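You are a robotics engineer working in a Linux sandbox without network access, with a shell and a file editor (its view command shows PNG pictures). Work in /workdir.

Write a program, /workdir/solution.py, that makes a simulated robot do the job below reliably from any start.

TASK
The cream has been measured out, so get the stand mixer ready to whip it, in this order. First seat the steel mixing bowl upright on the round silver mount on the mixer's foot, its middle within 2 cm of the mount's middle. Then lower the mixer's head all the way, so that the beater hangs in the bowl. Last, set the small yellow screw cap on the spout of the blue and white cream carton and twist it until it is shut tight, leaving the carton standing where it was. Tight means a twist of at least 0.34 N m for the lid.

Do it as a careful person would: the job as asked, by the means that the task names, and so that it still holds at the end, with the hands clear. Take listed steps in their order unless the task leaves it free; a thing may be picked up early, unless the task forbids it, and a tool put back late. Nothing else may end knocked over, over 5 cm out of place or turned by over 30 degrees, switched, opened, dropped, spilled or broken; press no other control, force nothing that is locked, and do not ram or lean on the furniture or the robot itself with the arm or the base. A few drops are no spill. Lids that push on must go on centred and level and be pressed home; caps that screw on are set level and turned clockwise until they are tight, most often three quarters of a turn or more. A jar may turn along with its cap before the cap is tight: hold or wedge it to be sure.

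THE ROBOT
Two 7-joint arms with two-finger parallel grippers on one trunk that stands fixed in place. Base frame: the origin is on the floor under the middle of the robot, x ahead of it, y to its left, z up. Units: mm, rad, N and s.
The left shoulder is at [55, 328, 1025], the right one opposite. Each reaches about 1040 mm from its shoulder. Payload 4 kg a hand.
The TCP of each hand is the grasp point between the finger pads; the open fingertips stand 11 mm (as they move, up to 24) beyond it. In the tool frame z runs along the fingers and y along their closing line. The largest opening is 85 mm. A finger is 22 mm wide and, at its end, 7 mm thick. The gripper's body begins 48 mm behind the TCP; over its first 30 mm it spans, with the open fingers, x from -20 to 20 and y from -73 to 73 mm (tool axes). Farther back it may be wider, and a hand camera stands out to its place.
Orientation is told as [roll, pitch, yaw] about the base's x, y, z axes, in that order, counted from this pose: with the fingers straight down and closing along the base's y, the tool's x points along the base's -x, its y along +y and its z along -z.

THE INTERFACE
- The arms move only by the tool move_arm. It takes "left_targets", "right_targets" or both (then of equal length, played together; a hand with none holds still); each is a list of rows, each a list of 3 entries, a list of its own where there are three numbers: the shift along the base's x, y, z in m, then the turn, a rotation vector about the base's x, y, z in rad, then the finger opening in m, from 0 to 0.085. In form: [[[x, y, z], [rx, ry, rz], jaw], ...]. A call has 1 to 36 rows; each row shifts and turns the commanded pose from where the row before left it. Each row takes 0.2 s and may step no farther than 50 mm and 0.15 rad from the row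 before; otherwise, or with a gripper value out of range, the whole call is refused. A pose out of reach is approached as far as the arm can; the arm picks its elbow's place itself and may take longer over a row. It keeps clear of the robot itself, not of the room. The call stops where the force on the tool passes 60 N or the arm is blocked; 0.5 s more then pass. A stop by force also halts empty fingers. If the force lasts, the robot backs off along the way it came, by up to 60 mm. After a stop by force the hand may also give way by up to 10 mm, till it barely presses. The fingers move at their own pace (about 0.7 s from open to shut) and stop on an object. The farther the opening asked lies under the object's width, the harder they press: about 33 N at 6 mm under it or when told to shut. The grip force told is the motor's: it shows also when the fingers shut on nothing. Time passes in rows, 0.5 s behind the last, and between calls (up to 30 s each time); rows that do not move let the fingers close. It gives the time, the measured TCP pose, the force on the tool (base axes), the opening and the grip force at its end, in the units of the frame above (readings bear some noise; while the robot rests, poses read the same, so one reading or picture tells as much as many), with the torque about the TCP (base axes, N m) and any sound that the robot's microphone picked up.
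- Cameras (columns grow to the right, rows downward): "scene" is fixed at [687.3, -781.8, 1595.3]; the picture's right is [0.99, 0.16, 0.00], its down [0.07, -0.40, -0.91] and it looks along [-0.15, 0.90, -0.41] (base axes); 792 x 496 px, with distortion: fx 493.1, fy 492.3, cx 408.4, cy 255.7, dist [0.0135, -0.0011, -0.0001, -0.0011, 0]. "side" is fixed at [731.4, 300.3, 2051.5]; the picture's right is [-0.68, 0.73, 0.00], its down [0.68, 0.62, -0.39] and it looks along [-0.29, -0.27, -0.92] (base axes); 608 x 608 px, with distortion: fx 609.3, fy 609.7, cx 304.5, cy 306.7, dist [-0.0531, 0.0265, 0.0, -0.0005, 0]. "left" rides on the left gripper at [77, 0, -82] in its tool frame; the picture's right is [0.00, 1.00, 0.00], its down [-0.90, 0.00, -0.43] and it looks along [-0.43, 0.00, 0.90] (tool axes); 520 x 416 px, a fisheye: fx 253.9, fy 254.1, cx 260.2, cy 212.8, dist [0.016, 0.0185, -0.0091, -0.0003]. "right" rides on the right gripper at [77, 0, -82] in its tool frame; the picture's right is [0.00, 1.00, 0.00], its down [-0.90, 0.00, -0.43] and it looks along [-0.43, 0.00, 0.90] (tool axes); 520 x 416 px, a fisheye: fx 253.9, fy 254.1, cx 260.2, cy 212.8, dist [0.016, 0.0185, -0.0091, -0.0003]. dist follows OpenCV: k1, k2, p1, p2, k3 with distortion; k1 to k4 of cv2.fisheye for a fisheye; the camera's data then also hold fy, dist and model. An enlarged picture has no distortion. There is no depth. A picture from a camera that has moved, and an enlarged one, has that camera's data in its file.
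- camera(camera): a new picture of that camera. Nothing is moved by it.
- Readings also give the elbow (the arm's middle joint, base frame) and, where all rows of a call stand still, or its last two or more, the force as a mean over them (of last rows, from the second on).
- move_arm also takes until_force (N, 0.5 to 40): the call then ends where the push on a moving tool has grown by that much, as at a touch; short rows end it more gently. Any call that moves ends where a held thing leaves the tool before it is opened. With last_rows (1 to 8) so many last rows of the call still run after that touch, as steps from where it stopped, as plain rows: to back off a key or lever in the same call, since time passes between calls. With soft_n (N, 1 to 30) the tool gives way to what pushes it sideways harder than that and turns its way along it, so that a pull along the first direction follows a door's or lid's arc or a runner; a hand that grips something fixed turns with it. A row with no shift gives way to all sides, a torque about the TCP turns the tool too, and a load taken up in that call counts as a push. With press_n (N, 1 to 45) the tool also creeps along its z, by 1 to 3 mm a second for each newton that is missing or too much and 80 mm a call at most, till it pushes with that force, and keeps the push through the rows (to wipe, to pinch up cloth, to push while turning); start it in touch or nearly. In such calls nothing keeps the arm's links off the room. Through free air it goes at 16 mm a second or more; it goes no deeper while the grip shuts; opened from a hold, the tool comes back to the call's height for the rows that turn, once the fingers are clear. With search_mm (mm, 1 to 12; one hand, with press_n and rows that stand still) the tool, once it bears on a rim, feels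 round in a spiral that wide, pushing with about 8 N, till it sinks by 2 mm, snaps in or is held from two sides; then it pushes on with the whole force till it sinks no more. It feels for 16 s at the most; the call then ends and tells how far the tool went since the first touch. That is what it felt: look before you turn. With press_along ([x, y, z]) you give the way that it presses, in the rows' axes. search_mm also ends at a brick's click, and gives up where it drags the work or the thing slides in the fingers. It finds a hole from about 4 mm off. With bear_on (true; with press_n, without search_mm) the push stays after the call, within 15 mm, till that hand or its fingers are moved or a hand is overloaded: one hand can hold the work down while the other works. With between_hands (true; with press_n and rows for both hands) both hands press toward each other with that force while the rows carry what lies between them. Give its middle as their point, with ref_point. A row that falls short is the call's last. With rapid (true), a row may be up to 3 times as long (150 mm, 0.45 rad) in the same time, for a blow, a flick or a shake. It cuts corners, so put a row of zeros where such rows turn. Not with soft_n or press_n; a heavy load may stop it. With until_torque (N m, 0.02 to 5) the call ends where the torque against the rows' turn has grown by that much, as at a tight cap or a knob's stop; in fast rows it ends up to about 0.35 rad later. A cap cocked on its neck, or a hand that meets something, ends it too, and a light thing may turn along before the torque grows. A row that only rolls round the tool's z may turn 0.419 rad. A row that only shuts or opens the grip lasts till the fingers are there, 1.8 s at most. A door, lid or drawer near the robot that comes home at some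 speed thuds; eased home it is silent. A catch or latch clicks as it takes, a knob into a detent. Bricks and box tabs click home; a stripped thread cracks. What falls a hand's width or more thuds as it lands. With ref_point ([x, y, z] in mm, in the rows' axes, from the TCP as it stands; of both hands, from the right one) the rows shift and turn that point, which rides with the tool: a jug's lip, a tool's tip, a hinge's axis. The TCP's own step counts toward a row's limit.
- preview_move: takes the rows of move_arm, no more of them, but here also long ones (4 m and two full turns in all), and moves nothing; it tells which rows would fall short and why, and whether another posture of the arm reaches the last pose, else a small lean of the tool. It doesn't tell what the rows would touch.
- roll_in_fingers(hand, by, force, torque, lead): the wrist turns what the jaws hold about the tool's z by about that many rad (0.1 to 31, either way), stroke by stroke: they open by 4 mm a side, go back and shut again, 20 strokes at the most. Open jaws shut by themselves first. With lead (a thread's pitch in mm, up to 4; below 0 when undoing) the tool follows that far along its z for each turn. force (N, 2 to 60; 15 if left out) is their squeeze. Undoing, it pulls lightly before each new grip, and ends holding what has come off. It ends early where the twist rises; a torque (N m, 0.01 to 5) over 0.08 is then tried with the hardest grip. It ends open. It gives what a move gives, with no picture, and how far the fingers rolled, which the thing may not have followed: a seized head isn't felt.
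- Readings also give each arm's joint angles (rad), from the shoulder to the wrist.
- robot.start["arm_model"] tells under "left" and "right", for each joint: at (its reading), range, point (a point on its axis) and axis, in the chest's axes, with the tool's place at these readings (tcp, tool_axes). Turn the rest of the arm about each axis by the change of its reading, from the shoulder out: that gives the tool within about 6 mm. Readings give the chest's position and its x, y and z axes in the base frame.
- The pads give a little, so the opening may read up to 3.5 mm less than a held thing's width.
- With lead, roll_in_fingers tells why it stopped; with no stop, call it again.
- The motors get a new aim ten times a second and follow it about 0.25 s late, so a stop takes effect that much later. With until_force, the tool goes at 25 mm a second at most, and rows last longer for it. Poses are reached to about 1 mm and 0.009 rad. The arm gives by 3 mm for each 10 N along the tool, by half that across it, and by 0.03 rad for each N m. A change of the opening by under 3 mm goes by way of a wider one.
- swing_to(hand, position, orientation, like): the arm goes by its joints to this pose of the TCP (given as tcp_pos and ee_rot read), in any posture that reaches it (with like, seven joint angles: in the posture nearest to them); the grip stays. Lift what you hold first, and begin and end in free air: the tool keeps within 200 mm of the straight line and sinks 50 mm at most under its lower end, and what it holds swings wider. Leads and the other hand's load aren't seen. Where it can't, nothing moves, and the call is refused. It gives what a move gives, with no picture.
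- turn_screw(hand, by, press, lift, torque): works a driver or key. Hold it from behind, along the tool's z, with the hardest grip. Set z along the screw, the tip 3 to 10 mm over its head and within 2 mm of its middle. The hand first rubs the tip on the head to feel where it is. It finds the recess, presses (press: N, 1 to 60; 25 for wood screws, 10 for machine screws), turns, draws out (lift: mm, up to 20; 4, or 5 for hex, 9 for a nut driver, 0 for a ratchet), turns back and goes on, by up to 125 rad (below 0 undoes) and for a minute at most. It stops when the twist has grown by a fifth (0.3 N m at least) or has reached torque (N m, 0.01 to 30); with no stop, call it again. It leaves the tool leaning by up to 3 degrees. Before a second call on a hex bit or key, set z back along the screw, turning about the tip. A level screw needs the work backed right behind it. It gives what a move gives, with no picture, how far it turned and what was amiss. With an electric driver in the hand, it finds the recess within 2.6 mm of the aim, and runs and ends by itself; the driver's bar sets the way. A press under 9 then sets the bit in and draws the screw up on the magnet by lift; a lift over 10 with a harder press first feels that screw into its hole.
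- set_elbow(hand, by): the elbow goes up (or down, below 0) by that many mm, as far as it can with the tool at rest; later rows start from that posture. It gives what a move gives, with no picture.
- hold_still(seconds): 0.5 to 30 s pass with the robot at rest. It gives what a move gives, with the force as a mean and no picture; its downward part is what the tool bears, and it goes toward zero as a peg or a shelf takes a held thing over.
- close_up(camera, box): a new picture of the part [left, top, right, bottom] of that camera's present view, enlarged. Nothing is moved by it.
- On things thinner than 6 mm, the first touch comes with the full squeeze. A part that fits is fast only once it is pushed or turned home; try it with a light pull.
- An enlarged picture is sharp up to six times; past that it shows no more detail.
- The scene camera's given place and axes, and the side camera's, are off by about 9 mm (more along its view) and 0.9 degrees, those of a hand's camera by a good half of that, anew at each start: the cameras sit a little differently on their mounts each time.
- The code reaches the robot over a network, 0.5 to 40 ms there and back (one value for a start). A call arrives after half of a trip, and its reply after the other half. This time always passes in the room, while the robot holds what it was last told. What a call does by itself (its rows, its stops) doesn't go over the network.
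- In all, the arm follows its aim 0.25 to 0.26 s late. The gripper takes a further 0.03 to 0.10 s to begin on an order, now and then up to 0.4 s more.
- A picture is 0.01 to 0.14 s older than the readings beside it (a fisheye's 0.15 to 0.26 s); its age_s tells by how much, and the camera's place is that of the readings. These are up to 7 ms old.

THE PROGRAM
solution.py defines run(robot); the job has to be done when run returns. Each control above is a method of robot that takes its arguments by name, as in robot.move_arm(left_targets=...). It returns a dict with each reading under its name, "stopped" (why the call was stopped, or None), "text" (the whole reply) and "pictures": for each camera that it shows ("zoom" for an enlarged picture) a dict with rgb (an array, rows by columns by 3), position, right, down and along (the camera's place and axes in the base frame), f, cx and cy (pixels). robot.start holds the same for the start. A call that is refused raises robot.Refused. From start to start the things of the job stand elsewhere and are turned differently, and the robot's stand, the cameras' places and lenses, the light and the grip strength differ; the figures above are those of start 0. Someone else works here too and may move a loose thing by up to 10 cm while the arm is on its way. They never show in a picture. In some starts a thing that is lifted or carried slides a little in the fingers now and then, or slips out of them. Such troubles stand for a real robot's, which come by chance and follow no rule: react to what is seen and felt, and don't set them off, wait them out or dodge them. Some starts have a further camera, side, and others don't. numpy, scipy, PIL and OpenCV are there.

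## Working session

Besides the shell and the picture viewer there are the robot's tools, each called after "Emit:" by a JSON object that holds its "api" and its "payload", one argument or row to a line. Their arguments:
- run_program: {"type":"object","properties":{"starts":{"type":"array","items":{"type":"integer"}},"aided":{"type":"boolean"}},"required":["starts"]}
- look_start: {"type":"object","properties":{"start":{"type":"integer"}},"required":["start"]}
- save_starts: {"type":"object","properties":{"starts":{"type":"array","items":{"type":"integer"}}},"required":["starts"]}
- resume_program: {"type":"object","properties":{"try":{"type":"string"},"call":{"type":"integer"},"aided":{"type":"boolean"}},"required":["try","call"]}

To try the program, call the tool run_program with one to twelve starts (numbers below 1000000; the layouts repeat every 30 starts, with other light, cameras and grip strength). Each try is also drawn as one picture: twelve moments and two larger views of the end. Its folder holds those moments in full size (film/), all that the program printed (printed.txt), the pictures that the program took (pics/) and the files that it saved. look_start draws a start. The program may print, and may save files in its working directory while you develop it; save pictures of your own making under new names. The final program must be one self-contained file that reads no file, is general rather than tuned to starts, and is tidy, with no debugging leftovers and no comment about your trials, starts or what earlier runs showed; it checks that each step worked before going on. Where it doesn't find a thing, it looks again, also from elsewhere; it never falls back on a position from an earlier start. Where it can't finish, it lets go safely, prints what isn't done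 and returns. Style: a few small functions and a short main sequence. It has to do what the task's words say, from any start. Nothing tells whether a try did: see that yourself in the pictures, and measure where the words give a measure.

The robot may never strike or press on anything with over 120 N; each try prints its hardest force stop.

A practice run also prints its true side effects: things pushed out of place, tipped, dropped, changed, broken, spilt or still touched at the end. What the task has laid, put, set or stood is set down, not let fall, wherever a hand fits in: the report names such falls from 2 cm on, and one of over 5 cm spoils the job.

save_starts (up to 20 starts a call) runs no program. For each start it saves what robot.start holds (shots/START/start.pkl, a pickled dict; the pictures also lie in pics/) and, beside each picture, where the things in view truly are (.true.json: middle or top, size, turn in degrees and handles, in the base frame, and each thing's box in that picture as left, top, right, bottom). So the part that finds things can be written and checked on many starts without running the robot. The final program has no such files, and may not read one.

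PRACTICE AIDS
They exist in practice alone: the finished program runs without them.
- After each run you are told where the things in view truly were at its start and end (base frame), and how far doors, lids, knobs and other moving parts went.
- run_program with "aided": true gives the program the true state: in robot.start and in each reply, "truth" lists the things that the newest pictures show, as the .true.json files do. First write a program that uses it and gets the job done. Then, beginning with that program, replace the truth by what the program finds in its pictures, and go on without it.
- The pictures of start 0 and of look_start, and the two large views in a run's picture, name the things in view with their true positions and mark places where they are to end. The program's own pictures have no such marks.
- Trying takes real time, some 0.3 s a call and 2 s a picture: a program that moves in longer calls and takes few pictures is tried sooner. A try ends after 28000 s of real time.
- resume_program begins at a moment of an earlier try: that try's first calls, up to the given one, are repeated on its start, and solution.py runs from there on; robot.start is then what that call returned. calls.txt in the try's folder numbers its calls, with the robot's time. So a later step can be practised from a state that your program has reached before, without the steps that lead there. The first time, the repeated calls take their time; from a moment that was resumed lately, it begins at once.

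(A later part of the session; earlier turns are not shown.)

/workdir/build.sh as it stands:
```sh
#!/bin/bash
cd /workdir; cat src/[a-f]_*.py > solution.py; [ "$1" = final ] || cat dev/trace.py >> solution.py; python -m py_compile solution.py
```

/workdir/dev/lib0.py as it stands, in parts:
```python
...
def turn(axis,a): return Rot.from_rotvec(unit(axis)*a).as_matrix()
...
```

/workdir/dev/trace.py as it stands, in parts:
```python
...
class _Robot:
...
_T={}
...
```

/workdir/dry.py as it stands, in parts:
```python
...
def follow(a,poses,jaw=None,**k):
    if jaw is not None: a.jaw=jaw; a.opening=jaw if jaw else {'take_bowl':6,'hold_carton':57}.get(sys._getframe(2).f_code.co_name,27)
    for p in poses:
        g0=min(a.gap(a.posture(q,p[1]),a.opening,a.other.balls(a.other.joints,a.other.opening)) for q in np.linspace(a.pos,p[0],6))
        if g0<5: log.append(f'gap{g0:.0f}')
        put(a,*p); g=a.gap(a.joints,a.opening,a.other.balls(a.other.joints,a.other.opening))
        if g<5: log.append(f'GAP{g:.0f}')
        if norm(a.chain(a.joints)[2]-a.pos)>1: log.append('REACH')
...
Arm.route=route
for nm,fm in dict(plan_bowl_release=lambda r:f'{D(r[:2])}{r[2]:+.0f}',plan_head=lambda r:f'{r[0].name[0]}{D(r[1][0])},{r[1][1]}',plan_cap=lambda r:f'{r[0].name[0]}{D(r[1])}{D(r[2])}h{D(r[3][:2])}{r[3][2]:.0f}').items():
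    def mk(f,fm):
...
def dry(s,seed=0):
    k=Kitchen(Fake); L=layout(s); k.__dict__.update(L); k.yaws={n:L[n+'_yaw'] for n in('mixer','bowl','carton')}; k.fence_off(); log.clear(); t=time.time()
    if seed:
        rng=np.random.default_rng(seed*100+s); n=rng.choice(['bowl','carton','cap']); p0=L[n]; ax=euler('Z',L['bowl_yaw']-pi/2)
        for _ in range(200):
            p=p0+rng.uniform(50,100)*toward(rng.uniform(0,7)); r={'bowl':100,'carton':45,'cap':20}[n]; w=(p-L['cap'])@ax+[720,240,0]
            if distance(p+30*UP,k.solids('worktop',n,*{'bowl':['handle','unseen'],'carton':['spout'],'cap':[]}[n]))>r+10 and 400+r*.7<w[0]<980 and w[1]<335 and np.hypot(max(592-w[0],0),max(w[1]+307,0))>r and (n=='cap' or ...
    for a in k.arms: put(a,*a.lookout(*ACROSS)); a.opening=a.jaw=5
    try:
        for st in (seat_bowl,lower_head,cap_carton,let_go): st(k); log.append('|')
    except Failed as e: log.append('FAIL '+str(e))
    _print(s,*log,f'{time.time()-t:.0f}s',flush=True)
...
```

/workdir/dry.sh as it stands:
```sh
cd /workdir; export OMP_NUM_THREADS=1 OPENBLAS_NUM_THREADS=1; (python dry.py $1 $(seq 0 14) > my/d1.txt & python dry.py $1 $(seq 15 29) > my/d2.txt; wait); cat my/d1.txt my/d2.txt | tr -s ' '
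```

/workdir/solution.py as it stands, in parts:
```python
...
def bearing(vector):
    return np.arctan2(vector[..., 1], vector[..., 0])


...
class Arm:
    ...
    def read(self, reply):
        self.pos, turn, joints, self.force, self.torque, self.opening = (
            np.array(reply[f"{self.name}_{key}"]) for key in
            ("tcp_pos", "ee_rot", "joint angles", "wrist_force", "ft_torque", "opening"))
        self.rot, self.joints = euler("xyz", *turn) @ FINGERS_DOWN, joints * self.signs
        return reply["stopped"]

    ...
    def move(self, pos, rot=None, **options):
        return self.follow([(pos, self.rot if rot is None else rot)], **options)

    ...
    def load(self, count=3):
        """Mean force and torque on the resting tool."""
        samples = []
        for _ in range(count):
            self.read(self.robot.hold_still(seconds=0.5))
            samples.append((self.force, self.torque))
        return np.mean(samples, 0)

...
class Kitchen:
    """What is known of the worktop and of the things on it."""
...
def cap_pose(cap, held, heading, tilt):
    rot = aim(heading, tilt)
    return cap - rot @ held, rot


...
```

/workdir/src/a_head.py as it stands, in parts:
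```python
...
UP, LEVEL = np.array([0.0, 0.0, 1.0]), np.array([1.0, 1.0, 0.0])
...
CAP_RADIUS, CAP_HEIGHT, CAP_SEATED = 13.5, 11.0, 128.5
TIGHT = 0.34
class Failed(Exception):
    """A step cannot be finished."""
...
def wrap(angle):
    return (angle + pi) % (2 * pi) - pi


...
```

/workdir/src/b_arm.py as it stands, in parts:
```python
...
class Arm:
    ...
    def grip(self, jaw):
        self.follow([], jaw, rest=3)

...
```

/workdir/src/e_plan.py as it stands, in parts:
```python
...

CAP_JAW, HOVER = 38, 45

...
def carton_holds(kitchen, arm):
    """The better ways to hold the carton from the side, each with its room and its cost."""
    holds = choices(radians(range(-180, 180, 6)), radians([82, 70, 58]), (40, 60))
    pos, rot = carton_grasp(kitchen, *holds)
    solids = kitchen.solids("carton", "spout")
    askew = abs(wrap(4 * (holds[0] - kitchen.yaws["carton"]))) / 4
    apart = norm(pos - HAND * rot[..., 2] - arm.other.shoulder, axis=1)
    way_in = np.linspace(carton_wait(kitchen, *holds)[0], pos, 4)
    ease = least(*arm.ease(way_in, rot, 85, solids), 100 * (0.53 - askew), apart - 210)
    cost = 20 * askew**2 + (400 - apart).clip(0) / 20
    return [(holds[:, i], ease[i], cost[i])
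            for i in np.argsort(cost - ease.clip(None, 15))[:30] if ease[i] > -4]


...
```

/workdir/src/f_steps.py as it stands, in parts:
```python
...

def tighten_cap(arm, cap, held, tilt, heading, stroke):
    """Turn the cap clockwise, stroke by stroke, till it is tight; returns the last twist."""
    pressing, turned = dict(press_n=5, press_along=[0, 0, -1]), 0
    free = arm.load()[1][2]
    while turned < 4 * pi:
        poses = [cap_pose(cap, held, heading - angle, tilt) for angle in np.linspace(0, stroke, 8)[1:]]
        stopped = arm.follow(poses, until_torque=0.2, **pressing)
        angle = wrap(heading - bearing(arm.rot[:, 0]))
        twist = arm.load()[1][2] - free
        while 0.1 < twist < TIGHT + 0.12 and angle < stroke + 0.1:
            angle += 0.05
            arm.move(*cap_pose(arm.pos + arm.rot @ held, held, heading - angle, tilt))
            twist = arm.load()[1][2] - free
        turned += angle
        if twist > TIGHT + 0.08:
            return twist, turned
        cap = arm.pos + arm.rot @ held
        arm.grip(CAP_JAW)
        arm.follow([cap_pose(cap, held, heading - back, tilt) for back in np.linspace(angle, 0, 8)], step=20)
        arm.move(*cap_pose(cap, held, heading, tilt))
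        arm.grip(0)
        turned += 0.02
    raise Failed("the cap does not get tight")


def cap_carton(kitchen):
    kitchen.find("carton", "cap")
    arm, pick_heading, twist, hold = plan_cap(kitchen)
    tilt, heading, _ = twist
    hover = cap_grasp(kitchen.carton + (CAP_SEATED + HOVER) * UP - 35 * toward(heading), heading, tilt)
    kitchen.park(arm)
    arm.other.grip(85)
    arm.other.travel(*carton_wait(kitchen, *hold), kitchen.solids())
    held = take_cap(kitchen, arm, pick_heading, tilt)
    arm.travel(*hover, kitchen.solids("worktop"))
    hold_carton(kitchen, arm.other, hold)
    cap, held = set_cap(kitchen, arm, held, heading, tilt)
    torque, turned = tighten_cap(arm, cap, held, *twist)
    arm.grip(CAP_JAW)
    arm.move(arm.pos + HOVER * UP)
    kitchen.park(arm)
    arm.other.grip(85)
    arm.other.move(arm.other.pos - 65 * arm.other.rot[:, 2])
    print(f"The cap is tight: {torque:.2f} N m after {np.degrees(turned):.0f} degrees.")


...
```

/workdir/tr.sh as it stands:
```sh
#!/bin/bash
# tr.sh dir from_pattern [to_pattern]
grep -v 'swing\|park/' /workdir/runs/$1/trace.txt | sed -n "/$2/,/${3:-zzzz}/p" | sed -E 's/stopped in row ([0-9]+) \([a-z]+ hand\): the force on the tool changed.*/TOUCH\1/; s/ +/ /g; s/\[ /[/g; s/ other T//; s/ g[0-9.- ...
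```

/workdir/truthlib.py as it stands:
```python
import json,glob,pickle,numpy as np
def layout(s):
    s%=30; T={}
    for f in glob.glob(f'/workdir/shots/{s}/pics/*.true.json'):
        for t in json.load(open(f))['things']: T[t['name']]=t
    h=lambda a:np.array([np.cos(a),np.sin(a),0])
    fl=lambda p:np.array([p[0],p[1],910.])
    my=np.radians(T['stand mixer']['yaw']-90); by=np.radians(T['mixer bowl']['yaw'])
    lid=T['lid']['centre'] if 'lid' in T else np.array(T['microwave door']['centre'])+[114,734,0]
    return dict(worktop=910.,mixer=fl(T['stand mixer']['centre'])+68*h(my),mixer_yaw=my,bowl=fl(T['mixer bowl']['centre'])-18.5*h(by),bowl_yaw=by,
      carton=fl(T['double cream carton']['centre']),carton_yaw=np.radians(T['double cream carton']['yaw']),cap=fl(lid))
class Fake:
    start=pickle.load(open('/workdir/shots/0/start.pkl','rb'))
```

```bash
cd /workdir; W=190 ./tr.sh 016_start0 plan_cap | grep -v 'find/search' | head -120
```

```text
 plan_cap left 80.0 twist [5. 80. 80.] hold [42. 82.] 60.0
#96 190.8 r grip [318.1 -497.2 1378.4] F[0.5 -0.7 -0.3] T[0.01, 0.0, -0.02] o85.2
#104 210.8 r travel/glide [543.7 242.7 980.9] F[-0.5 -0.1 -0.6] T[-0.02, -0.01, -0.03] o85.2
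#105 212.3 l take_cap/grip [318.2 497.6 1378.4] F[-0.2 -0.3 0.2] T[-0.06, -0.02, 0.02] o38.1
#111 225.8 l take_cap/travel/glide [714.1 241.1 982.3] F[0.3 -0.3 0.5] T[0.03, 0.01, 0.02] o38.1
 see cap l 0.81 [720.4 242.4 911.1] 0 err[0.4 2.4] true z915.0 yaw90.0 tilt0
 see cap l 0.37 [719.6 242. 911.1] 0 err[-0.4 2. ] true z915.0 yaw90.0 tilt0
#114 228.9 l take_cap/glide [721.7 239.6 951.9] F[0.6 0.4 -0.1] T[-0.04, -0.02, 0.02] o38.1
 see cap l 0.77 [719.6 244. 911.1] 0 err[-0.4 4. ] true z915.0 yaw90.0 tilt0
 see cap l 0.36 [719.6 242. 911.1] 0 err[-0.4 2. ] true z915.0 yaw90.0 tilt0
#117 231.1 l take_cap [718.1 240.2 949. ] F[0.4 -0.5 0.5] T[-0.04, 0.03, 0.01] o38.1
#118 234.0 l take_cap/touch_down [718.7 238.9 933.7] F[-0.5 -0.4 0.2] T[0.0, 0.02, 0.0] o38.1 TOUCH12
#119 235.1 l take_cap [718.6 240.2 936.7] F[-0.3 0.2 -0.5] T[0.0, -0.03, -0.02] o38.1
#120 236.4 l take_cap/grip [718.6 240.1 936.6] F[-0.9 0.2 0.1] T[-0.01, -0.01, -0.03] o27.3
#121 239.1 l take_cap [719.5 240.6 981.3] F[0.1 0. -0.1] T[0.02, 0.0, -0.02] o27.3
#124 243.5 l travel/glide [589.8 251.9 1109.1] F[-0.5 0.1 0.2] T[0.01, 0.03, 0.01] o27.3
 see carton l 0.75 [599.6 286.4 911.1] -20 err[0.6 1.4] true z976.0 yaw67.0 tilt0
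 see carton l 0.29 [597.6 286.4 911.1] -23 err[-1.4 1.4] true z976.0 yaw67.0 tilt0
#127 245.9 r hold_carton/glide [554.1 246.3 979. ] F[-0.4 1. -0.7] T[0.01, 0.0, -0.01] o85.2
 see carton r 0.18 [587.6 274.4 911.1] 10 err[-11.4 -10.6] true z976.0 yaw67.0 tilt0
 see carton l 0.75 [599.6 286.4 911.1] -20 err[0.6 1.4] true z976.0 yaw67.0 tilt0
 see carton l 0.29 [597.6 286.4 911.1] -23 err[-1.4 1.4] true z976.0 yaw67.0 tilt0
#132 251.4 r hold_carton/glide [597.9 286.3 971.1] F[-1. 0.7 -0.5] T[0.01, -0.02, 0.0] o85.2
 see carton r 0.27 [591.6 278.4 911.1] 0 err[-7.4 -6.6] true z976.0 yaw67.0 tilt0
 see carton l 0.75 [599.6 286.4 911.1] -20 err[0.6 1.4] true z976.0 yaw67.0 tilt0
 see carton l 0.29 [597.6 286.4 911.1] -23 err[-1.4 1.4] true z976.0 yaw67.0 tilt0
#137 255.0 r hold_carton/grip [597.9 286.2 971.3] F[-0.2 -0.9 -0.2] T[0.0, -0.01, -0.01] o63.5
 see cap l 0.71 [590.7 255.8 1083.8] 0 err[0.7 3.8] true z1088.0 yaw90.0 tilt0
 see cap l 0.33 [589.5 253.8 1083.8] 0 err[-0.5 1.8] true z1088.0 yaw90.0 tilt0
 see carton r 0.28 [591.6 280.4 911.1] 0 err[-7.4 -5.6] true z976.0 yaw68.0 tilt0
 see carton l 0.76 [597.6 286.4 911.1] -20 err[-1.4 0.4] true z976.0 yaw68.0 tilt0
 see carton l 0.29 [597.6 287.2 911.1] -23 err[-1.4 1.2] true z976.0 yaw68.0 tilt0
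#144 260.0 l set_cap [598.6 284.7 1076. ] F[0.3 -0.2 -0.5] T[-0.01, -0.04, 0.0] o27.3
#145 261.1 l set_cap [597.9 285.9 1075.8] F[-1.2 -0.4 -0.2] T[0.0, -0.03, -0.03] o27.3
#146 262.8 l set_cap/touch_down [597.6 285.8 1069.2] F[-0.6 -0.8 0.5] T[-0.01, -0.01, 0.02] o27.3 TOUCH6
#147 280.3 l set_cap [597.9 285.4 1065.1] F[0.4 0.4 6.9] T[0.1, 0.03, -0.04] o27.3 the left tool went since the first touch: [-0.3, -0.5, 0.0]
 load l F[0.6 0.5 6.5] T[8. 4. -2.]
#151 288.6 l tighten_cap [597.5 285.9 1064. ] F[1.9 -0.2 6.4] T[-0.21, -0.04, 0.02] o27.3
 load l F[1.8 -0.4 5.3] T[-20. -4. 1.]
#155 293.4 l tighten_cap/grip [597.8 286. 1064. ] F[-0.4 -0.8 -0.2] T[0.03, -0.01, 0.01] o37.9
#156 297.3 l tighten_cap [597.2 286.3 1059.4] F[0. 0.1 0.5] T[0.01, -0.04, 0.01] o37.9
#157 298.4 l tighten_cap [599.3 284.1 1065. ] F[0.4 -0.5 0.8] T[0.0, -0.02, -0.01] o37.9
#158 299.7 l tighten_cap/grip [598.9 284.2 1065.2] F[-2.4 0.9 0.8] T[-0.01, 0.03, 0.03] o27.3
#159 304.8 l tighten_cap [598. 286.2 1064.2] F[-3.6 0.9 4.8] T[0.13, 0.16, 0.05] o27.3
 load l F[-3.6 0.4 5.3] T[13. 11. 2.]
#163 310.0 l tighten_cap/grip [597.6 286.3 1064.2] F[0.6 -0.4 0.2] T[0.0, -0.01, 0.02] o38.1
#164 313.9 l tighten_cap [600.9 284.7 1061.2] F[0.6 -0.3 -0.2] T[0.03, -0.04, -0.02] o38.1
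#165 315.0 l tighten_cap [600.4 284. 1063.6] F[-0.2 -0.4 -0.3] T[0.0, 0.01, -0.02] o38.1
#166 316.7 l tighten_cap/grip [599.9 284. 1064.2] F[-3.4 0.1 0.4] T[0.04, 0.07, 0.0] o26.6
#167 321.8 l tighten_cap [598.3 286.2 1063. ] F[-2.4 0.1 5. ] T[-0.01, 0.1, 0.02] o26.6
 load l F[-3.3 0.5 4.4] T[-0. 10. 4.]
#171 327.0 l tighten_cap/grip [597.9 286.4 1063. ] F[0.2 0.4 0.5] T[-0.03, -0.01, 0.01] o37.9
#172 330.9 l tighten_cap [600.6 284.6 1059.9] F[-0.3 -0.1 0.5] T[-0.02, -0.02, 0.01] o37.9
#173 332.0 l tighten_cap [600.5 284.6 1063.4] F[0.7 1. 0.4] T[-0.03, 0.01, -0.03] o37.9
#174 333.5 l tighten_cap/grip [599.7 284.3 1063.4] F[-3.7 0.7 1.8] T[0.03, 0.23, -0.01] o26.9
#175 334.8 l tighten_cap [599. 284.5 1063.2] F[-1.9 1. -0.4] T[0.03, 0.1, -0.1] o26.9 stopped in row 4 (left hand): the torque grew by the amount asked; the commanded pose is now the measure
 load l F[-0.1 -0.4 -0.2] T[2. 1. -10.]
#179 339.2 l tighten_cap/grip [599. 284.6 1063.2] F[-0.4 0.8 -0.3] T[0.0, 0.0, 0.01] o38.0
#180 341.7 l tighten_cap [599.4 284.4 1063.2] F[0. 0.3 1.1] T[0.02, 0.01, -0.02] o38.0
#181 342.8 l tighten_cap [599.4 285.5 1063.4] F[0.2 -0.2 0.6] T[-0.01, 0.02, 0.02] o38.0
#182 344.1 l tighten_cap/grip [599.4 285.4 1063.5] F[-0.2 -0.2 0. ] T[0.03, -0.05, -0.01] o27.0
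#183 345.0 l tighten_cap [599.3 285.4 1063.5] F[0.1 0.1 -0.1] T[0.03, 0.0, -0.17] o27.0 stopped in row 2 (left hand): the torque grew by the amount asked; the commanded pose is now the measu
 load l F[-0. 0.7 0.5] T[-1. 0. -10.]
#187 349.3 l tighten_cap/grip [599.3 285.4 1063.5] F[0.3 -0.2 0.4] T[0.0, -0.01, 0.01] o38.0
#188 351.8 l tighten_cap [599.5 286.3 1064.1] F[-0.6 0. -0.9] T[0.02, 0.0, -0.01] o38.0
#189 352.9 l tighten_cap [599.3 285.4 1063.3] F[0.3 0.2 -0.5] T[0.02, 0.0, -0.01] o38.0
#190 354.4 l tighten_cap/grip [599.3 285.4 1063.5] F[-0.6 -0.4 0.4] T[-0.03, -0.01, -0.03] o27.1
#191 355.3 l tighten_cap [599.3 285.2 1063.5] F[1. 0.4 0.5] T[-0.02, 0.04, -0.18] o27.1 stopped in row 2 (left hand): the torque grew by the amount asked; the commanded pose is now the measu
 load l F[0. 0.7 -0.1] T[3. 3. -18.]
#195 359.6 l tighten_cap/grip [599.3 285.2 1063.6] F[-0.2 0.2 0.2] T[0.0, -0.02, 0.03] o38.1
#196 362.1 l tighten_cap [599.3 285.2 1063.6] F[-0.3 0.3 -0.9] T[0.01, 0.02, 0.01] o38.1
#197 363.2 l tighten_cap [599.6 284.1 1063.7] F[-0.8 0.7 0.2] T[0.01, 0.0, 0.0] o38.1
#198 364.6 l tighten_cap/grip [599.4 284.2 1063.7] F[0.1 0.6 0.1] T[0.01, -0.04, 0.07] o27.1
#199 365.5 l tighten_cap [599.1 284.1 1063.6] F[-0.2 0.8 0.1] T[0.03, 0.01, -0.24] o27.1 stopped in row 2 (left hand): the torque grew by the amount asked; the commanded pose is now the meas
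 load l F[-0.6 0.3 0.1] T[-2. 2. -28.]
#203 369.8 l tighten_cap/grip [599.2 284.2 1063.5] F[0.2 1.2 -0.3] T[0.0, 0.04, -0.03] o38.1
#204 372.3 l tighten_cap [599.8 284.4 1062.8] F[-0.4 -0.7 0.6] T[0.01, 0.01, -0.02] o38.1
#205 373.4 l tighten_cap [598.8 284.1 1063.5] F[-0.4 0.1 -0.2] T[-0.03, -0.04, 0.02] o38.1
#206 374.7 l tighten_cap/grip [599. 284.1 1063.5] F[1. 0.7 -0.2] T[-0.05, -0.04, -0.06] o27.0
#207 375.6 l tighten_cap [599.1 283.8 1063.5] F[0.2 0.4 0.1] T[0.02, 0.04, -0.1] o27.0 stopped in row 2 (left hand): the torque grew by the amount asked; the commanded pose is now the measur
 load l F[0.1 0.1 -0.2] T[-1. 2. -9.]
#211 379.9 l tighten_cap/grip [599.2 283.9 1063.6] F[0.3 0.2 0. ] T[-0.03, 0.02, -0.04] o37.9
#212 382.4 l tighten_cap [599. 284.2 1063.9] F[-0.4 -0.2 0.7] T[0.02, -0.01, -0.01] o37.9
#213 383.5 l tighten_cap [600.3 283.4 1062.8] F[0.3 0.8 0. ] T[0.0, -0.02, 0.01] o37.9
#214 384.8 l tighten_cap/grip [599.6 283.7 1063.1] F[-1. 0.8 0.6] T[0.02, 0.02, 0.04] o27.2
#215 385.7 l tighten_cap [599.6 283.5 1063.1] F[-0.4 0.6 0.5] T[0.04, 0.0, -0.15] o27.2 stopped in row 2 (left hand): the torque grew by the amount asked; the commanded pose is now the measu
 load l F[-0.4 0.3 0.2] T[-1. 0. -16.]
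#219 390.0 l tighten_cap/grip [599.6 283.6 1063. ] F[-0.3 0.6 1.1] T[0.01, 0.01, 0.0] o38.0
#220 392.5 l tighten_cap [599.3 284. 1063.4] F[0.7 0.5 -0.7] T[0.0, -0.04, -0.01] o38.0
#221 393.6 l tighten_cap [599.6 282.9 1062.6] F[0.2 -0.8 0. ] T[-0.02, -0.02, -0.02] o38.0
#222 395.1 l tighten_cap/grip [599.6 282.9 1062.7] F[0.3 0.6 1. ] T[0.02, 0.02, 0.03] o27.1
#223 396.0 l tighten_cap [599.9 282.7 1062.7] F[0.2 -0.2 -0.1] T[0.03, 0.05, -0.2] o27.1 stopped in row 2 (left hand): the torque grew by the amount asked; the commanded pose is now the meas
 load l F[0.4 0.1 0.2] T[2. 1. -20.]
#227 400.3 l tighten_cap/grip [599.7 282.8 1062.7] F[0.4 -0.2 -0.2] T[-0.01, 0.03, -0.03] o38.1
#228 402.8 l tighten_cap [600.6 283.1 1062.4] F[0.6 0.2 -0.8] T[0.01, 0.0, -0.01] o38.1
#229 404.0 l tighten_cap [599.7 282.9 1062.6] F[-0.5 -0.1 -0.3] T[0.04, 0.0, 0.01] o38.1
#230 405.5 l tighten_cap/grip [599.6 282.9 1062.6] F[0.2 0. 0.6] T[0.03, 0.03, -0.02] o27.1
#231 406.3 l tighten_cap [599.9 282.5 1062.6] F[0.3 -0.5 0.6] T[-0.03, 0.03, -0.28] o27.1 stopped in row 2 (left hand): the torque grew by the amount asked; the commanded pose is now the mea
 load l F[0.1 -0.2 0.1] T[-1. -1. -27.]
#235 410.6 l tighten_cap/grip [599.8 282.7 1062.5] F[0.1 0.1 0.2] T[-0.03, -0.02, -0.01] o38.0
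#236 413.1 l tighten_cap [599.8 282.6 1062.3] F[-0.9 -0.6 -0.2] T[0.01, 0.0, 0.0] o38.0
#237 414.3 l tighten_cap [599.8 282.6 1062.5] F[-0.3 -0.2 -0.1] T[0.03, -0.02, -0.01] o38.0
#238 415.6 l tighten_cap/grip [599.8 282.6 1062.5] F[0.1 0.2 0.6] T[-0.01, 0.0, 0.01] o27.0
#239 416.4 l tighten_cap [599.7 282.8 1062.6] F[-0.4 -0.2 1.2] T[0.06, -0.02, -0.09] o27.0 stopped in row 2 (left hand): the torque grew by the amount asked; the commanded pose is now the me
 load l F[0.1 0.3 0.3] T[5. 4. -15.]
#243 420.7 l tighten_cap/grip [599.7 282.9 1062.6] F[0.4 -0.5 0.1] T[0.04, 0.0, 0.0] o38.0
#244 423.2 l tighten_cap [599. 282.7 1062.9] F[0.1 0.8 -0.5] T[0.03, 0.02, 0.02] o38.0
#245 424.4 l tighten_cap [600. 283. 1062.7] F[0.3 -0.1 -0.8] T[-0.01, -0.02, 0.0] o38.0
#246 425.7 l tighten_cap/grip [599.9 283.2 1062.8] F[-0.9 0. 1.3] T[-0.04, 0.06, 0.02] o26.6
#247 426.5 l tighten_cap [599.9 282.9 1062.7] F[-0.2 -1. 0.6] T[0.0, -0.01, -0.31] o26.6 stopped in row 2 (left hand): the torque grew by the amount asked; the commanded pose is now the meas
 load l F[0.4 0.4 -0. ] T[-1. 0. -27.]
#251 430.8 l tighten_cap/grip [599.8 283.2 1062.7] F[-0.1 -0.1 -0.1] T[-0.01, -0.05, -0.01] o38.1
#252 433.4 l tighten_cap [600.9 284.4 1062.3] F[0.6 0. -0.1] T[-0.02, 0.01, 0.02] o38.1
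#253 434.5 l tighten_cap [599.3 281.7 1062.3] F[-0.1 0.3 0.2] T[0.01, 0.01, -0.01] o38.1
#254 435.8 l tighten_cap/grip [599.5 281.8 1062.4] F[0.7 -0.1 -0.5] T[-0.03, 0.02, 0.02] o27.0
#255 436.6 l tighten_cap [599.6 281.6 1062.4] F[1.3 -1.4 -0.1] T[0.0, -0.01, -0.11] o27.0 stopped in row 2 (left hand): the torque grew by the amount asked; the commanded pose is now the mea
 load l F[-0. -0.3 -0.3] T[2. -2. -16.]
#259 440.9 l tighten_cap/grip [599.7 281.6 1062.4] F[-0.2 0.2 0.7] T[0.02, 0.02, 0.02] o37.9
#260 443.4 l tighten_cap [599.2 281.7 1063.1] F[-1. 0.4 0. ] T[-0.01, -0.01, 0.02] o37.9
#261 444.6 l tighten_cap [600. 281.9 1062.8] F[-0.3 0. 0.4] T[0.0, 0.02, 0.0] o37.9
```

View /workdir/runs/016_start0/film.png

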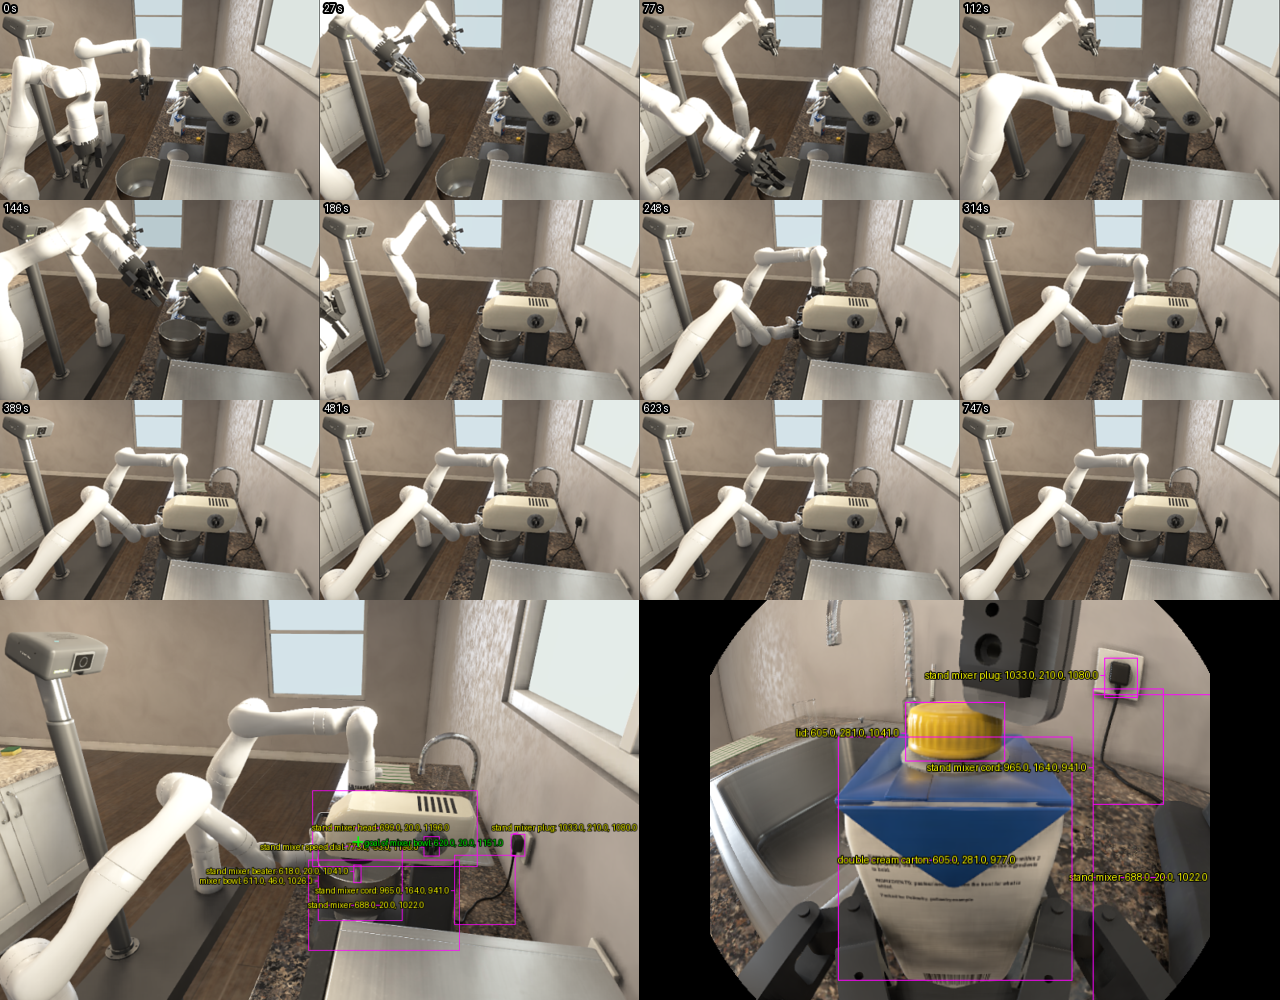

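```bash
cd /workdir && grep -n 'calibrate' runs/016_start0/trace.txt; grep '^#175' runs/016_start0/trace.txt; sed -n '172,178p' runs/016_start0/calls.txt | cut -c1-200; tail -5 runs/016_start0/trace.txt | cut -c1-250
cat > dev/resume.py <<'EOF'


# ---- resumed experiments
def resumed(robot, **known):
    R=_Robot(robot)
    s0=_pk.load(open('/workdir/shots/0/start.pkl','rb'))
    R.start={**{k:s0[k] for k in ('arm_model','chest position')},**robot.hold_still(seconds=0.5)}
    k=Kitchen(R); k.__dict__.update(known); return k
def state(k,tag='',look=True):
    l,r=k.arms; rs=[l.robot.hold_still(seconds=0.5) for _ in range(3)]
    l.read(rs[-1]); r.read(rs[-1])
    if look: l.robot.camera(camera='right')
    m=lambda key:np.mean([x[key] for x in rs],0)
    tr=' '.join(f"{n[-3:]}{_T[n]['centre']}y{_T[n]['yaw']}t{_T[n]['tilt']}" for n in('lid','double cream carton') if n in _T) if look else ''
    print(tag,f"h{np.degrees(bearing(l.rot[:,0])):.1f} z{l.pos[2]} F{m('left_wrist_force')} Tz{m('left_ft_torque')[2]:.2f} o{l.opening} | r Tz{m('right_ft_torque')[2]:.2f} o{r.opening} g{rs[-1]['right_gripper_force']}",tr.replace('.0','').replace(' ',''))
EOF
cat > dev/exp.py <<'EOF'
def run(robot):
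    k=resumed(robot); l,r=k.arms; l.jaw=r.jaw=0
    state(k,'start')
    held=(np.array([599,285.5,1038])-l.pos)@l.rot
    cap=l.pos+l.rot@held; h=bearing(l.rot[:,0])
    for i in range(1,16):
        l.move(*cap_pose(cap,held,h-0.05*i,radians(5)))
        state(k,i)
EOF
cat > exp.sh <<'EOF'
#!/bin/bash
cd /workdir; cat src/[a-f]_*.py dev/trace.py dev/resume.py dev/exp.py > solution.py; python -m py_compile solution.py
EOF
chmod +x exp.sh; ./exp.sh
```

```text
9:   calibrate 911.1 [  3.1  -1.4 -12.1  -3.2  -2.6  -0.1] [ 1.2 -1.4  2.8  5.1  1.5 -3.8]
#175 334.8 l tighten_cap [ 599.   284.5 1063.2] F[-1.9  1.  -0.4] T[0.03, 0.1, -0.1] o26.9 g32.6 stopped in row 4 (left hand): the torque grew by the amount asked; the commanded pose is now the measured one
172 330.9 s move_arm
173 332.0 s move_arm
174 333.5 s move_arm
175 334.8 s move_arm
176 335.8 s hold_still
177 336.8 s hold_still
178 337.8 s hold_still
#469 744.6 l tighten_cap/move [ 606.   264.1 1065.5] F[0.  2.9 3.3] T[0.12, 0.01, -0.08] o39.1 g0.1
#470 746.1 l tighten_cap/grip [ 603.5  263.3 1069.9] F[-4.6  2.   9.9] T[0.11, 0.11, 0.02] o0.0 g22.6
!! FAILED the cap does not get tight
#471 747.2 l park/travel/glide [ 603.5  262.  1070. ] F[0.3 0.7 0.5] T[-0.04, -0.01, -0.04] o0.0 g24.8 stopped in row 2 (left hand): the force on the tool changed by as much as was asked; the commanded pose now lies on the row's line, as far along as
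!! FAILED something is in the left hand's way
```

Emit:
{"api": "resume_program", "payload": {
  "try": "016_start0",
  "call": 174,
  "aided": true
}}

```text
start 0: the program ran to its end; ended at 400 s after 80 calls; force stops 0; side effects: cream carton is still touched; cream carton/cap is still touched; picture: runs/017_start0/film.png
truly, at the start (base frame, mm): mixer bowl middle [515.0, -223.0, 985.0], turned 90.0 degrees; stand mixer middle [688.0, 20.0, 1022.0], turned -90.0 degrees; stand mixer head middle [784.0, 20.0, 1272.0], turned to 50.0 degrees (shut 0.0, open 50.0); double cream carton middle [599.0, 285.0, 976.0], turned 67.0 degrees; microwave door middle [606.0, -494.0, 1061.0], turned to 0.0 degrees (shut 0.0, open 100.0); stand mixer beater middle [614.0, 20.0, 1234.0], turned to 0.0 degrees (shut 0.0, open 180.0); lid middle [720.0, 240.0, 915.0], turned 90.0 degrees
truly, at the end (base frame, mm): mixer bowl middle [611.0, 46.0, 1026.0], turned 123.0 degrees; stand mixer middle [688.0, 20.0, 1022.0], turned -90.0 degrees; stand mixer head middle [699.0, 20.0, 1196.0], turned to -0.0 degrees (shut 0.0, open 50.0); double cream carton middle [599.0, 285.0, 977.0], turned 48.0 degrees; lid middle [600.0, 285.0, 1041.0], turned 167.0 degrees; stand mixer beater middle [618.0, 20.0, 1041.0], turned to 0.0 degrees (shut 0.0, open 180.0); stand mixer cord middle [965.0, 164.0, 941.0]; stand mixer speed dial middle [773.0, -53.0, 1198.0], turned to 0.0 degrees (shut 0.0, open 120.0); stand mixer plug middle [1033.0, 210.0, 1080.0], turned -90.0 degrees
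truly, parts that move: stand mixer head turns from 0 (shut) to 50 (open) degrees: 50 at the start, -0 to 50 on the way, -0 at the end; microwave door turns from 0 (shut) to 100 (open) degrees: 0 at the start, 0 to 0 on the way, 0 at the end; stand mixer beater turns from 0 (shut) to 180 (open) degrees: 0 at the start, 0 to 0 on the way, 0 at the end; microwave turntable turns from 0 (shut) to 90 (open) degrees: 0 at the start, 0 to 0 on the way, 0 at the end; microwave time dial turns from 0 (shut) to 330 (open) degrees: -0 at the start, -0 to -0 on the way, -0 at the end; microwave stop button slides from 0 (shut) to 2 (open) mm: -0 at the start, -0 to -0 on the way, -0 at the end; stand mixer speed dial turns from 0 (shut) to 120 (open) degrees: 0 at the start, 0 to 0 on the way, 0 at the end; microwave start button slides from 0 (shut) to 2 (open) mm: -0 at the start, -0 to -0 on the way, -0 at the end
start h79.9 z1063.4 F[-3.7  1.   2.1] Tz0.01 o26.9 | r Tz0.01 o63.8 g32.2 lid[600,286,1041]y-151t0ton[600,286,977]y67t0
1 h77.5 z1063.3 F[-2.7  0.6  2.4] Tz0.03 o26.9 | r Tz-0.02 o63.8 g32.1 lid[600,286,1041]y-153t0ton[599,286,977]y67t0
2 h74.0 z1063.3 F[-3.9  1.8  3.2] Tz0.13 o26.9 | r Tz-0.09 o63.8 g32.1 lid[600,286,1041]y-157t0ton[600,286,977]y67t0
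3 h71.7 z1063.3 F[-3.7 -0.3  3.2] Tz0.17 o26.9 | r Tz-0.15 o63.8 g32.5 lid[600,286,1041]y-159t0ton[600,286,977]y67t0
4 h68.6 z1063.2 F[-4.1  0.2  2.8] Tz0.23 o26.9 | r Tz-0.22 o63.8 g32.0 lid[600,286,1041]y-162t0ton[600,286,977]y67t0
5 h65.3 z1063.2 F[-4.1 -0.4  3.4] Tz0.34 o26.9 | r Tz-0.30 o63.8 g32.5 lid[600,286,1041]y-165t0ton[600,286,977]y67t0
6 h63.1 z1063.3 F[-2.6  1.   1.1] Tz0.38 o26.9 | r Tz-0.36 o63.8 g32.2 lid[600,286,1041]y-167t0ton[600,286,977]y66t0
7 h60.1 z1063.3 F[-2.3  0.9  0.1] Tz0.46 o26.9 | r Tz-0.44 o63.8 g32.9 lid[601,286,1041]y-170t1ton[600,285,977]y66t1
8 h56.8 z1063.2 F[-2.9  1.6 -0.4] Tz0.45 o26.9 | r Tz-0.45 o63.8 g32.1 lid[600,286,1041]y-174t0ton[600,285,977]y66t0
9 h54.3 z1063.3 F[-2.2  1.8 -1. ] Tz0.43 o26.9 | r Tz-0.43 o63.8 g31.6 lid[600,286,1041]y-176t0ton[600,285,977]y64t0
10 h51.1 z1063.3 F[-2.9  2.1 -0.2] Tz0.40 o26.9 | r Tz-0.37 o63.1 g31.2 lid[600,285,1041]y-179t0ton[600,285,977]y62t0
11 h48.0 z1063.3 F[-3.3  2.1 -0.9] Tz0.34 o26.9 | r Tz-0.32 o62.2 g28.4 lid[600,284,1041]y178t1ton[599,284,977]y59t1
12 h45.1 z1063.3 F[-1.7  2.3 -1.8] Tz0.10 o26.9 | r Tz-0.09 o61.2 g31.7 lid[600,285,1041]y175t0ton[600,285,977]y56t0
13 h42.7 z1063.3 F[-2.3  2.4 -1. ] Tz0.04 o26.9 | r Tz-0.04 o60.4 g29.1 lid[601,285,1041]y172t0ton[600,285,977]y53t0
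14 h39.2 z1063.5 F[-3.1  2.4 -0.6] Tz-0.22 o26.9 | r Tz0.23 o59.9 g31.3 lid[600,285,1041]y169t1ton[599,285,977]y49t1
15 h37.3 z1063.3 F[-3.7  1.5  0.2] Tz-0.07 o26.9 | r Tz0.09 o58.8 g29.6 lid[600,285,1041]y167t1ton[599,285,977]y48t1
```

```bash
cd /workdir && for r in 015 016; do W=150 ./tr.sh ${r}_start0 'plan_bowl_release' plan_head | grep -v 'find/search'; echo; done; grep -m2 'see mixer' runs/016_start0/trace.txt; python -c "
import json
for t in json.load(open('shots/0/pics/000_side.true.json'))['things']: print(t['name'],t.get('size'))"
```

```text
 plan_bowl_release [48. 46.] 1.0
 best carry the bowl ease 19
 plan_bowl_pick 8.0 [459.5 -171.8 911.2]
#45 67.8 r take_bowl/grip [353.8 -234.9 1420.3] F[-0.1 -0.6 -0.2] T[0.02, 0.0, 0.01] o30.2
#48 75.8 r take_bowl/travel/glide [526.5 -337. 1136.1] F[0.5 -1. 0.4] T[-0.02, -0.06, 0.02] o30.2
 see bowl r 0.73 [514. -240. 911.2] 0 err[-1. 1.5] true z985.0 yaw90.0 tilt0
#51 79.6 r take_bowl/glide [528.5 -339.2 1089.6] F[0. 0. 0.2] T[0.0, -0.01, 0.04] o30.2
 load r F[0. -0.2 -0. ] T[0. -1. 0.]
#55 85.3 r take_bowl/glide [527.6 -337.3 1045.3] F[0.1 -0.8 0. ] T[0.0, 0.02, 0.0] o30.2
#56 86.9 r take_bowl/grip [527.9 -337.8 1045.2] F[1. -0.5 2.4] T[-0.06, 0.09, -0.13] o6.6
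#57 89.0 r take_bowl [527.9 -338.3 1067.9] F[-0.3 0.3 -7.7] T[-0.64, -0.15, -0.03] o7.3
 load r F[0. 0.1 -7.5] T[-63. -10. 1.]
#61 105.8 r carry_bowl [610.8 -132.5 1118.5] F[-0.2 -0.8 -7.3] T[-0.53, -0.37, 0.04] o7.3
#62 111.4 r carry_bowl [689.1 -45.1 1119.1] F[-0.4 1.1 -7.7] T[-0.39, -0.5, 0.03] o7.3
#63 114.1 r carry_bowl/set_bowl_down/touch_down [689.4 -44.7 1101.8] F[0. 0.9 -6.4] T[-0.32, -0.34, 0.02] o7.2 TOUCH11
#64 116.2 r carry_bowl/set_bowl_down [679.4 -34.2 1107.1] F[0.5 0.1 -7.4] T[-0.39, -0.5, 0.01] o7.8
#65 119.9 r carry_bowl/set_bowl_down [687.1 -44.1 1088.6] F[-0.5 -0.4 0.3] T[-0.33, 0.24, 0.08] o5.9
#66 122.2 r grip [687.5 -44.1 1088.2] F[0.2 -0.7 0.5] T[-0.02, 0.03, 0.03] o30.1
#67 125.0 r glide [687.7 -45.5 1130.4] F[-0.3 -0.5 1.2] T[0.02, 0.04, 0.04] o30.1
 see bowl l 0.88 [616. 22. 952.2] 0 err[-2.1 2. ] true z1026.0 yaw131.0 tilt0
 best lower the head ease 39
 plan_head right [0. 0.6 -1.6]

 plan_bowl_release [48. 46.] 1.0
 best carry the bowl ease 19
 plan_bowl_pick 8.0 [459.5 -171.8 911.1]
#45 68.4 r take_bowl/grip [353.8 -235.1 1420.8] F[-0.1 -0.2 0.7] T[0.0, -0.01, 0.0] o30.0
#48 76.5 r take_bowl/travel/glide [526.7 -338.1 1135.6] F[0.7 0.7 0.5] T[0.0, 0.0, 0.02] o30.0
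 see bowl r 0.73 [514. -240. 911.1] 0 err[-1. 1.5] true z985.0 yaw90.0 tilt0
#51 80.2 r take_bowl/glide [528.2 -339.4 1090. ] F[-0.3 0.4 0.1] T[0.0, -0.02, 0.01] o30.0
 load r F[0.6 0. -0.5] T[-0. 1. 0.]
#55 86.0 r take_bowl/glide [526. -336.1 1045.2] F[-0.4 -0.6 -0.5] T[0.01, 0.01, 0.0] o30.0
#56 87.5 r take_bowl/grip [527.1 -336.8 1045.2] F[0.9 1.1 3.3] T[-0.02, 0.17, -0.08] o7.3
#57 89.4 r take_bowl [527.7 -338.3 1068.9] F[0.8 -0.2 -7.3] T[-0.62, -0.17, 0.01] o7.7
 load r F[-0.3 0.1 -7.4] T[-63. -13. -1.]
#61 106.1 r carry_bowl [610.4 -132. 1116.7] F[0.1 -0.9 -7.6] T[-0.57, -0.39, 0.01] o6.1
#62 111.7 r carry_bowl [689.4 -45. 1117.4] F[-0.7 -0.4 -7.4] T[-0.44, -0.5, -0.01] o6.1
#63 114.8 r carry_bowl/set_bowl_down/touch_down [688.7 -45.9 1097.7] F[-1.3 0.7 -6.4] T[-0.43, -0.37, -0.02] o3.4 TOUCH13
#64 116.7 r carry_bowl/set_bowl_down [682.8 -35.3 1102.9] F[-1. 0.4 -6.9] T[-0.46, -0.43, 0.0] o4.2
#65 119.8 r carry_bowl/set_bowl_down [687.8 -42.9 1093.2] F[-0.3 -0.7 6.1] T[-0.11, 0.64, 0.1] o3.3
#66 122.8 r grip [688. -42.2 1093.4] F[0.2 0.3 0.1] T[-0.02, 0.02, -0.01] o30.0
#67 125.5 r glide [688.6 -45.5 1129.9] F[0.4 -0.5 0.5] T[0.04, -0.02, -0.02] o30.0
 see bowl l 0.85 [620. 32. 952.1] 0 err[-1.1 1.5] true z1026.0 yaw123.0 tilt0
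 best lower the head ease 39
 plan_head right [0. 0.6 -1.6]

   see mixer  0.94 [616.   22.  911.1] 0 err[-4.  2.] true z1022.0 yaw-90.0 tilt0
   see mixer l 0.87 [616.   22.  911.1] 0 err[-4.  2.] true z1022.0 yaw-90.0 tilt0
mixer bowl [237.0, 200.0, 150.0]
stand mixer [254.0, 350.0, 224.0]
stand mixer head None
double cream carton [57.0, 57.0, 133.0]
microwave door None
stand mixer beater None
lid [27.0, 27.0, 11.0]
```

```bash
cd /workdir && python - <<'EOF'
p='src/e_plan.py'; s=open(p).read()
s=s.replace('''    askew = abs(wrap(4 * (holds[0] - kitchen.yaws["carton"]))) / 4
''','''    askew = wrap(4 * (kitchen.yaws["carton"] - holds[0])) / 4
''')
s=s.replace("100 * (0.53 - askew), apart","100 * (0.49 - abs(askew + 0.09)), apart")
s=s.replace("cost = 20 * askew**2 + (400","cost = 20 * askew**2 + 30 * askew.clip(0) + (400")
s=s.replace('''each with its room and its cost."""''','''each with its room and its cost.

    Twisting wedges a carton that is held askew one way; the other way, it first turns it square.
    """''')
open(p,'w').write(s)
p='src/f_steps.py'; s=open(p).read()
a=s.index('def tighten_cap'); b=s.index('def cap_carton')
s=s[:a]+'''def tighten_cap(arm, cap, held, tilt, heading, stroke):
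    """Turn the cap clockwise in small steps, with a light press; returns the twist and the turn."""
    free, twists, angles = arm.load(6)[1][2], [0], np.arange(TWIST_STEP, stroke, TWIST_STEP)
    while len(twists) * TWIST_STEP < 4 * pi:
        for angle in angles:
            eased = arm.pos + arm.rot @ held + (arm.force - 4 * UP) / 10
            if arm.move(*cap_pose(eased, held, heading - angle, tilt)) or arm.opening < CAP_RADIUS:
                raise Failed("the cap has left the fingers")
            twists.append(arm.torque[2] - free if twists[-1] < 0.15 else arm.load()[1][2] - free)
            if min(twists[-2:]) > TIGHT + 0.03:
                return twists[-1], len(twists) * TWIST_STEP
        sunk = cap - min(0.6 * len(twists) * TWIST_STEP, 2.5) * UP
        arm.grip(CAP_JAW)
        arm.follow([cap_pose(sunk, held, heading - angle, tilt) for angle in angles[::-2]], step=20)
        arm.move(*cap_pose(sunk, held, heading, tilt))
        arm.grip(0)
    raise Failed("the cap does not get tight")


'''+s[b:]
open(p,'w').write(s)
s=open('src/e_plan.py').read().replace("CAP_JAW, HOVER = 38, 45","CAP_JAW, HOVER, TWIST_STEP = 38, 45, 0.06"); open('src/e_plan.py','w').write(s)
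EOF
sed -i 's/h{D(r\[3\]\[:2\])}{r\[3\]\[2\]:.0f}/h{D(r[3][:2])}{r[3][2]:.0f} a{D(wrap(4*(K.yaws["carton"]-r[3][0]))\/4)}/; s/    k=Kitchen(Fake);/    global K; K=k=Kitchen(Fake);/' dry.py
bash dry.sh 0 | sed -E 's/seat.*scre/scre/; s/ROUTE.*//'; ./build.sh
```

```text
0 scre12 l-10[15 40 80]h[ 0 82]60 a-23 | | 4s
1 scre7 l-20[ 10 -20 70]h[108 82]60 a19 
2 scre12 l20[30 10 50]h[-18 82]60 a-26 
3 scre12 r20[40 90 70]h[-84 82]60 a-7 | | 7s
4 scre1 l0[25 30 60]h[ 6 82]60 a-1 | | 3s
5 scre12 l80[ 5 80 80]h[42 82]60 a1 | | 5s
6 scre12 l0[10 30 70]h[-6 82]60 a-18 | | 4s
7 scre-2 l0[30 30 40]h[30 82]60 a24 
8 scre5 l-60[10 40 80]h[ 0 82]60 a-12 
9 scre12 l60[10 60 70]h[24 82]60 a-8 | | 4s
10 scre11 r20[ 30 100 80]h[-90 82]60 a-1 | | 5s
11 scre-0 l-150[10 60 70]h[24 82]60 a-13 | | 4s
12 scre12 l10[20 60 60]h[30 82]60 a-3 | | 4s
13 scre12 l-40[ 10 -50 100]h[72 82]60 a5 | | 4s
14 scre5 l40[ 5 60 80]h[24 82]60 a-2 | | 5s
15 scre12 l-90[ 5 -120 60]h[ 6 82]60 a0 | | 6s
16 scre12 l-60[ 10 -50 100]h[72 82]60 a-3 | | 6s
17 scre12 l70[ 5 70 80]h[30 82]60 a-15 | | 5s
18 scre12 l70[10 50 70]h[12 82]60 a-5 | | 6s
19 scre11 l40[ 5 70 80]h[30 82]60 a12 | | 4s
20 scre11 r20[30 80 60]h[-90 82]60 a-3 | | 5s
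21 scre12 r20[45 80 60]h[-84 82]60 a-10 | | 6s
22 scre6 l40[25 30 60]h[ 0 82]60 a0 | | 3s
23 scre11 l10[20 20 60]h[-12 82]60 a-19 | | 3s
24 scre12 l20[30 10 40]h[ 0 82]60 a-7 
25 scre2 l60[20 30 60]h[ 0 82]60 a-10 | | 3s
26 scre12 l-40[ 5 60 80]h[18 82]60 a-16 | | 4s
27 scre12 l60[ 5 90 80]h[54 82]60 a-6 | | 5s
28 scre12 l-60[ 10 -60 100]h[60 82]60 a-10 | | 5s
29 scre12 l20[ 5 80 80]h[42 82]60 a-5 | | 4s
```

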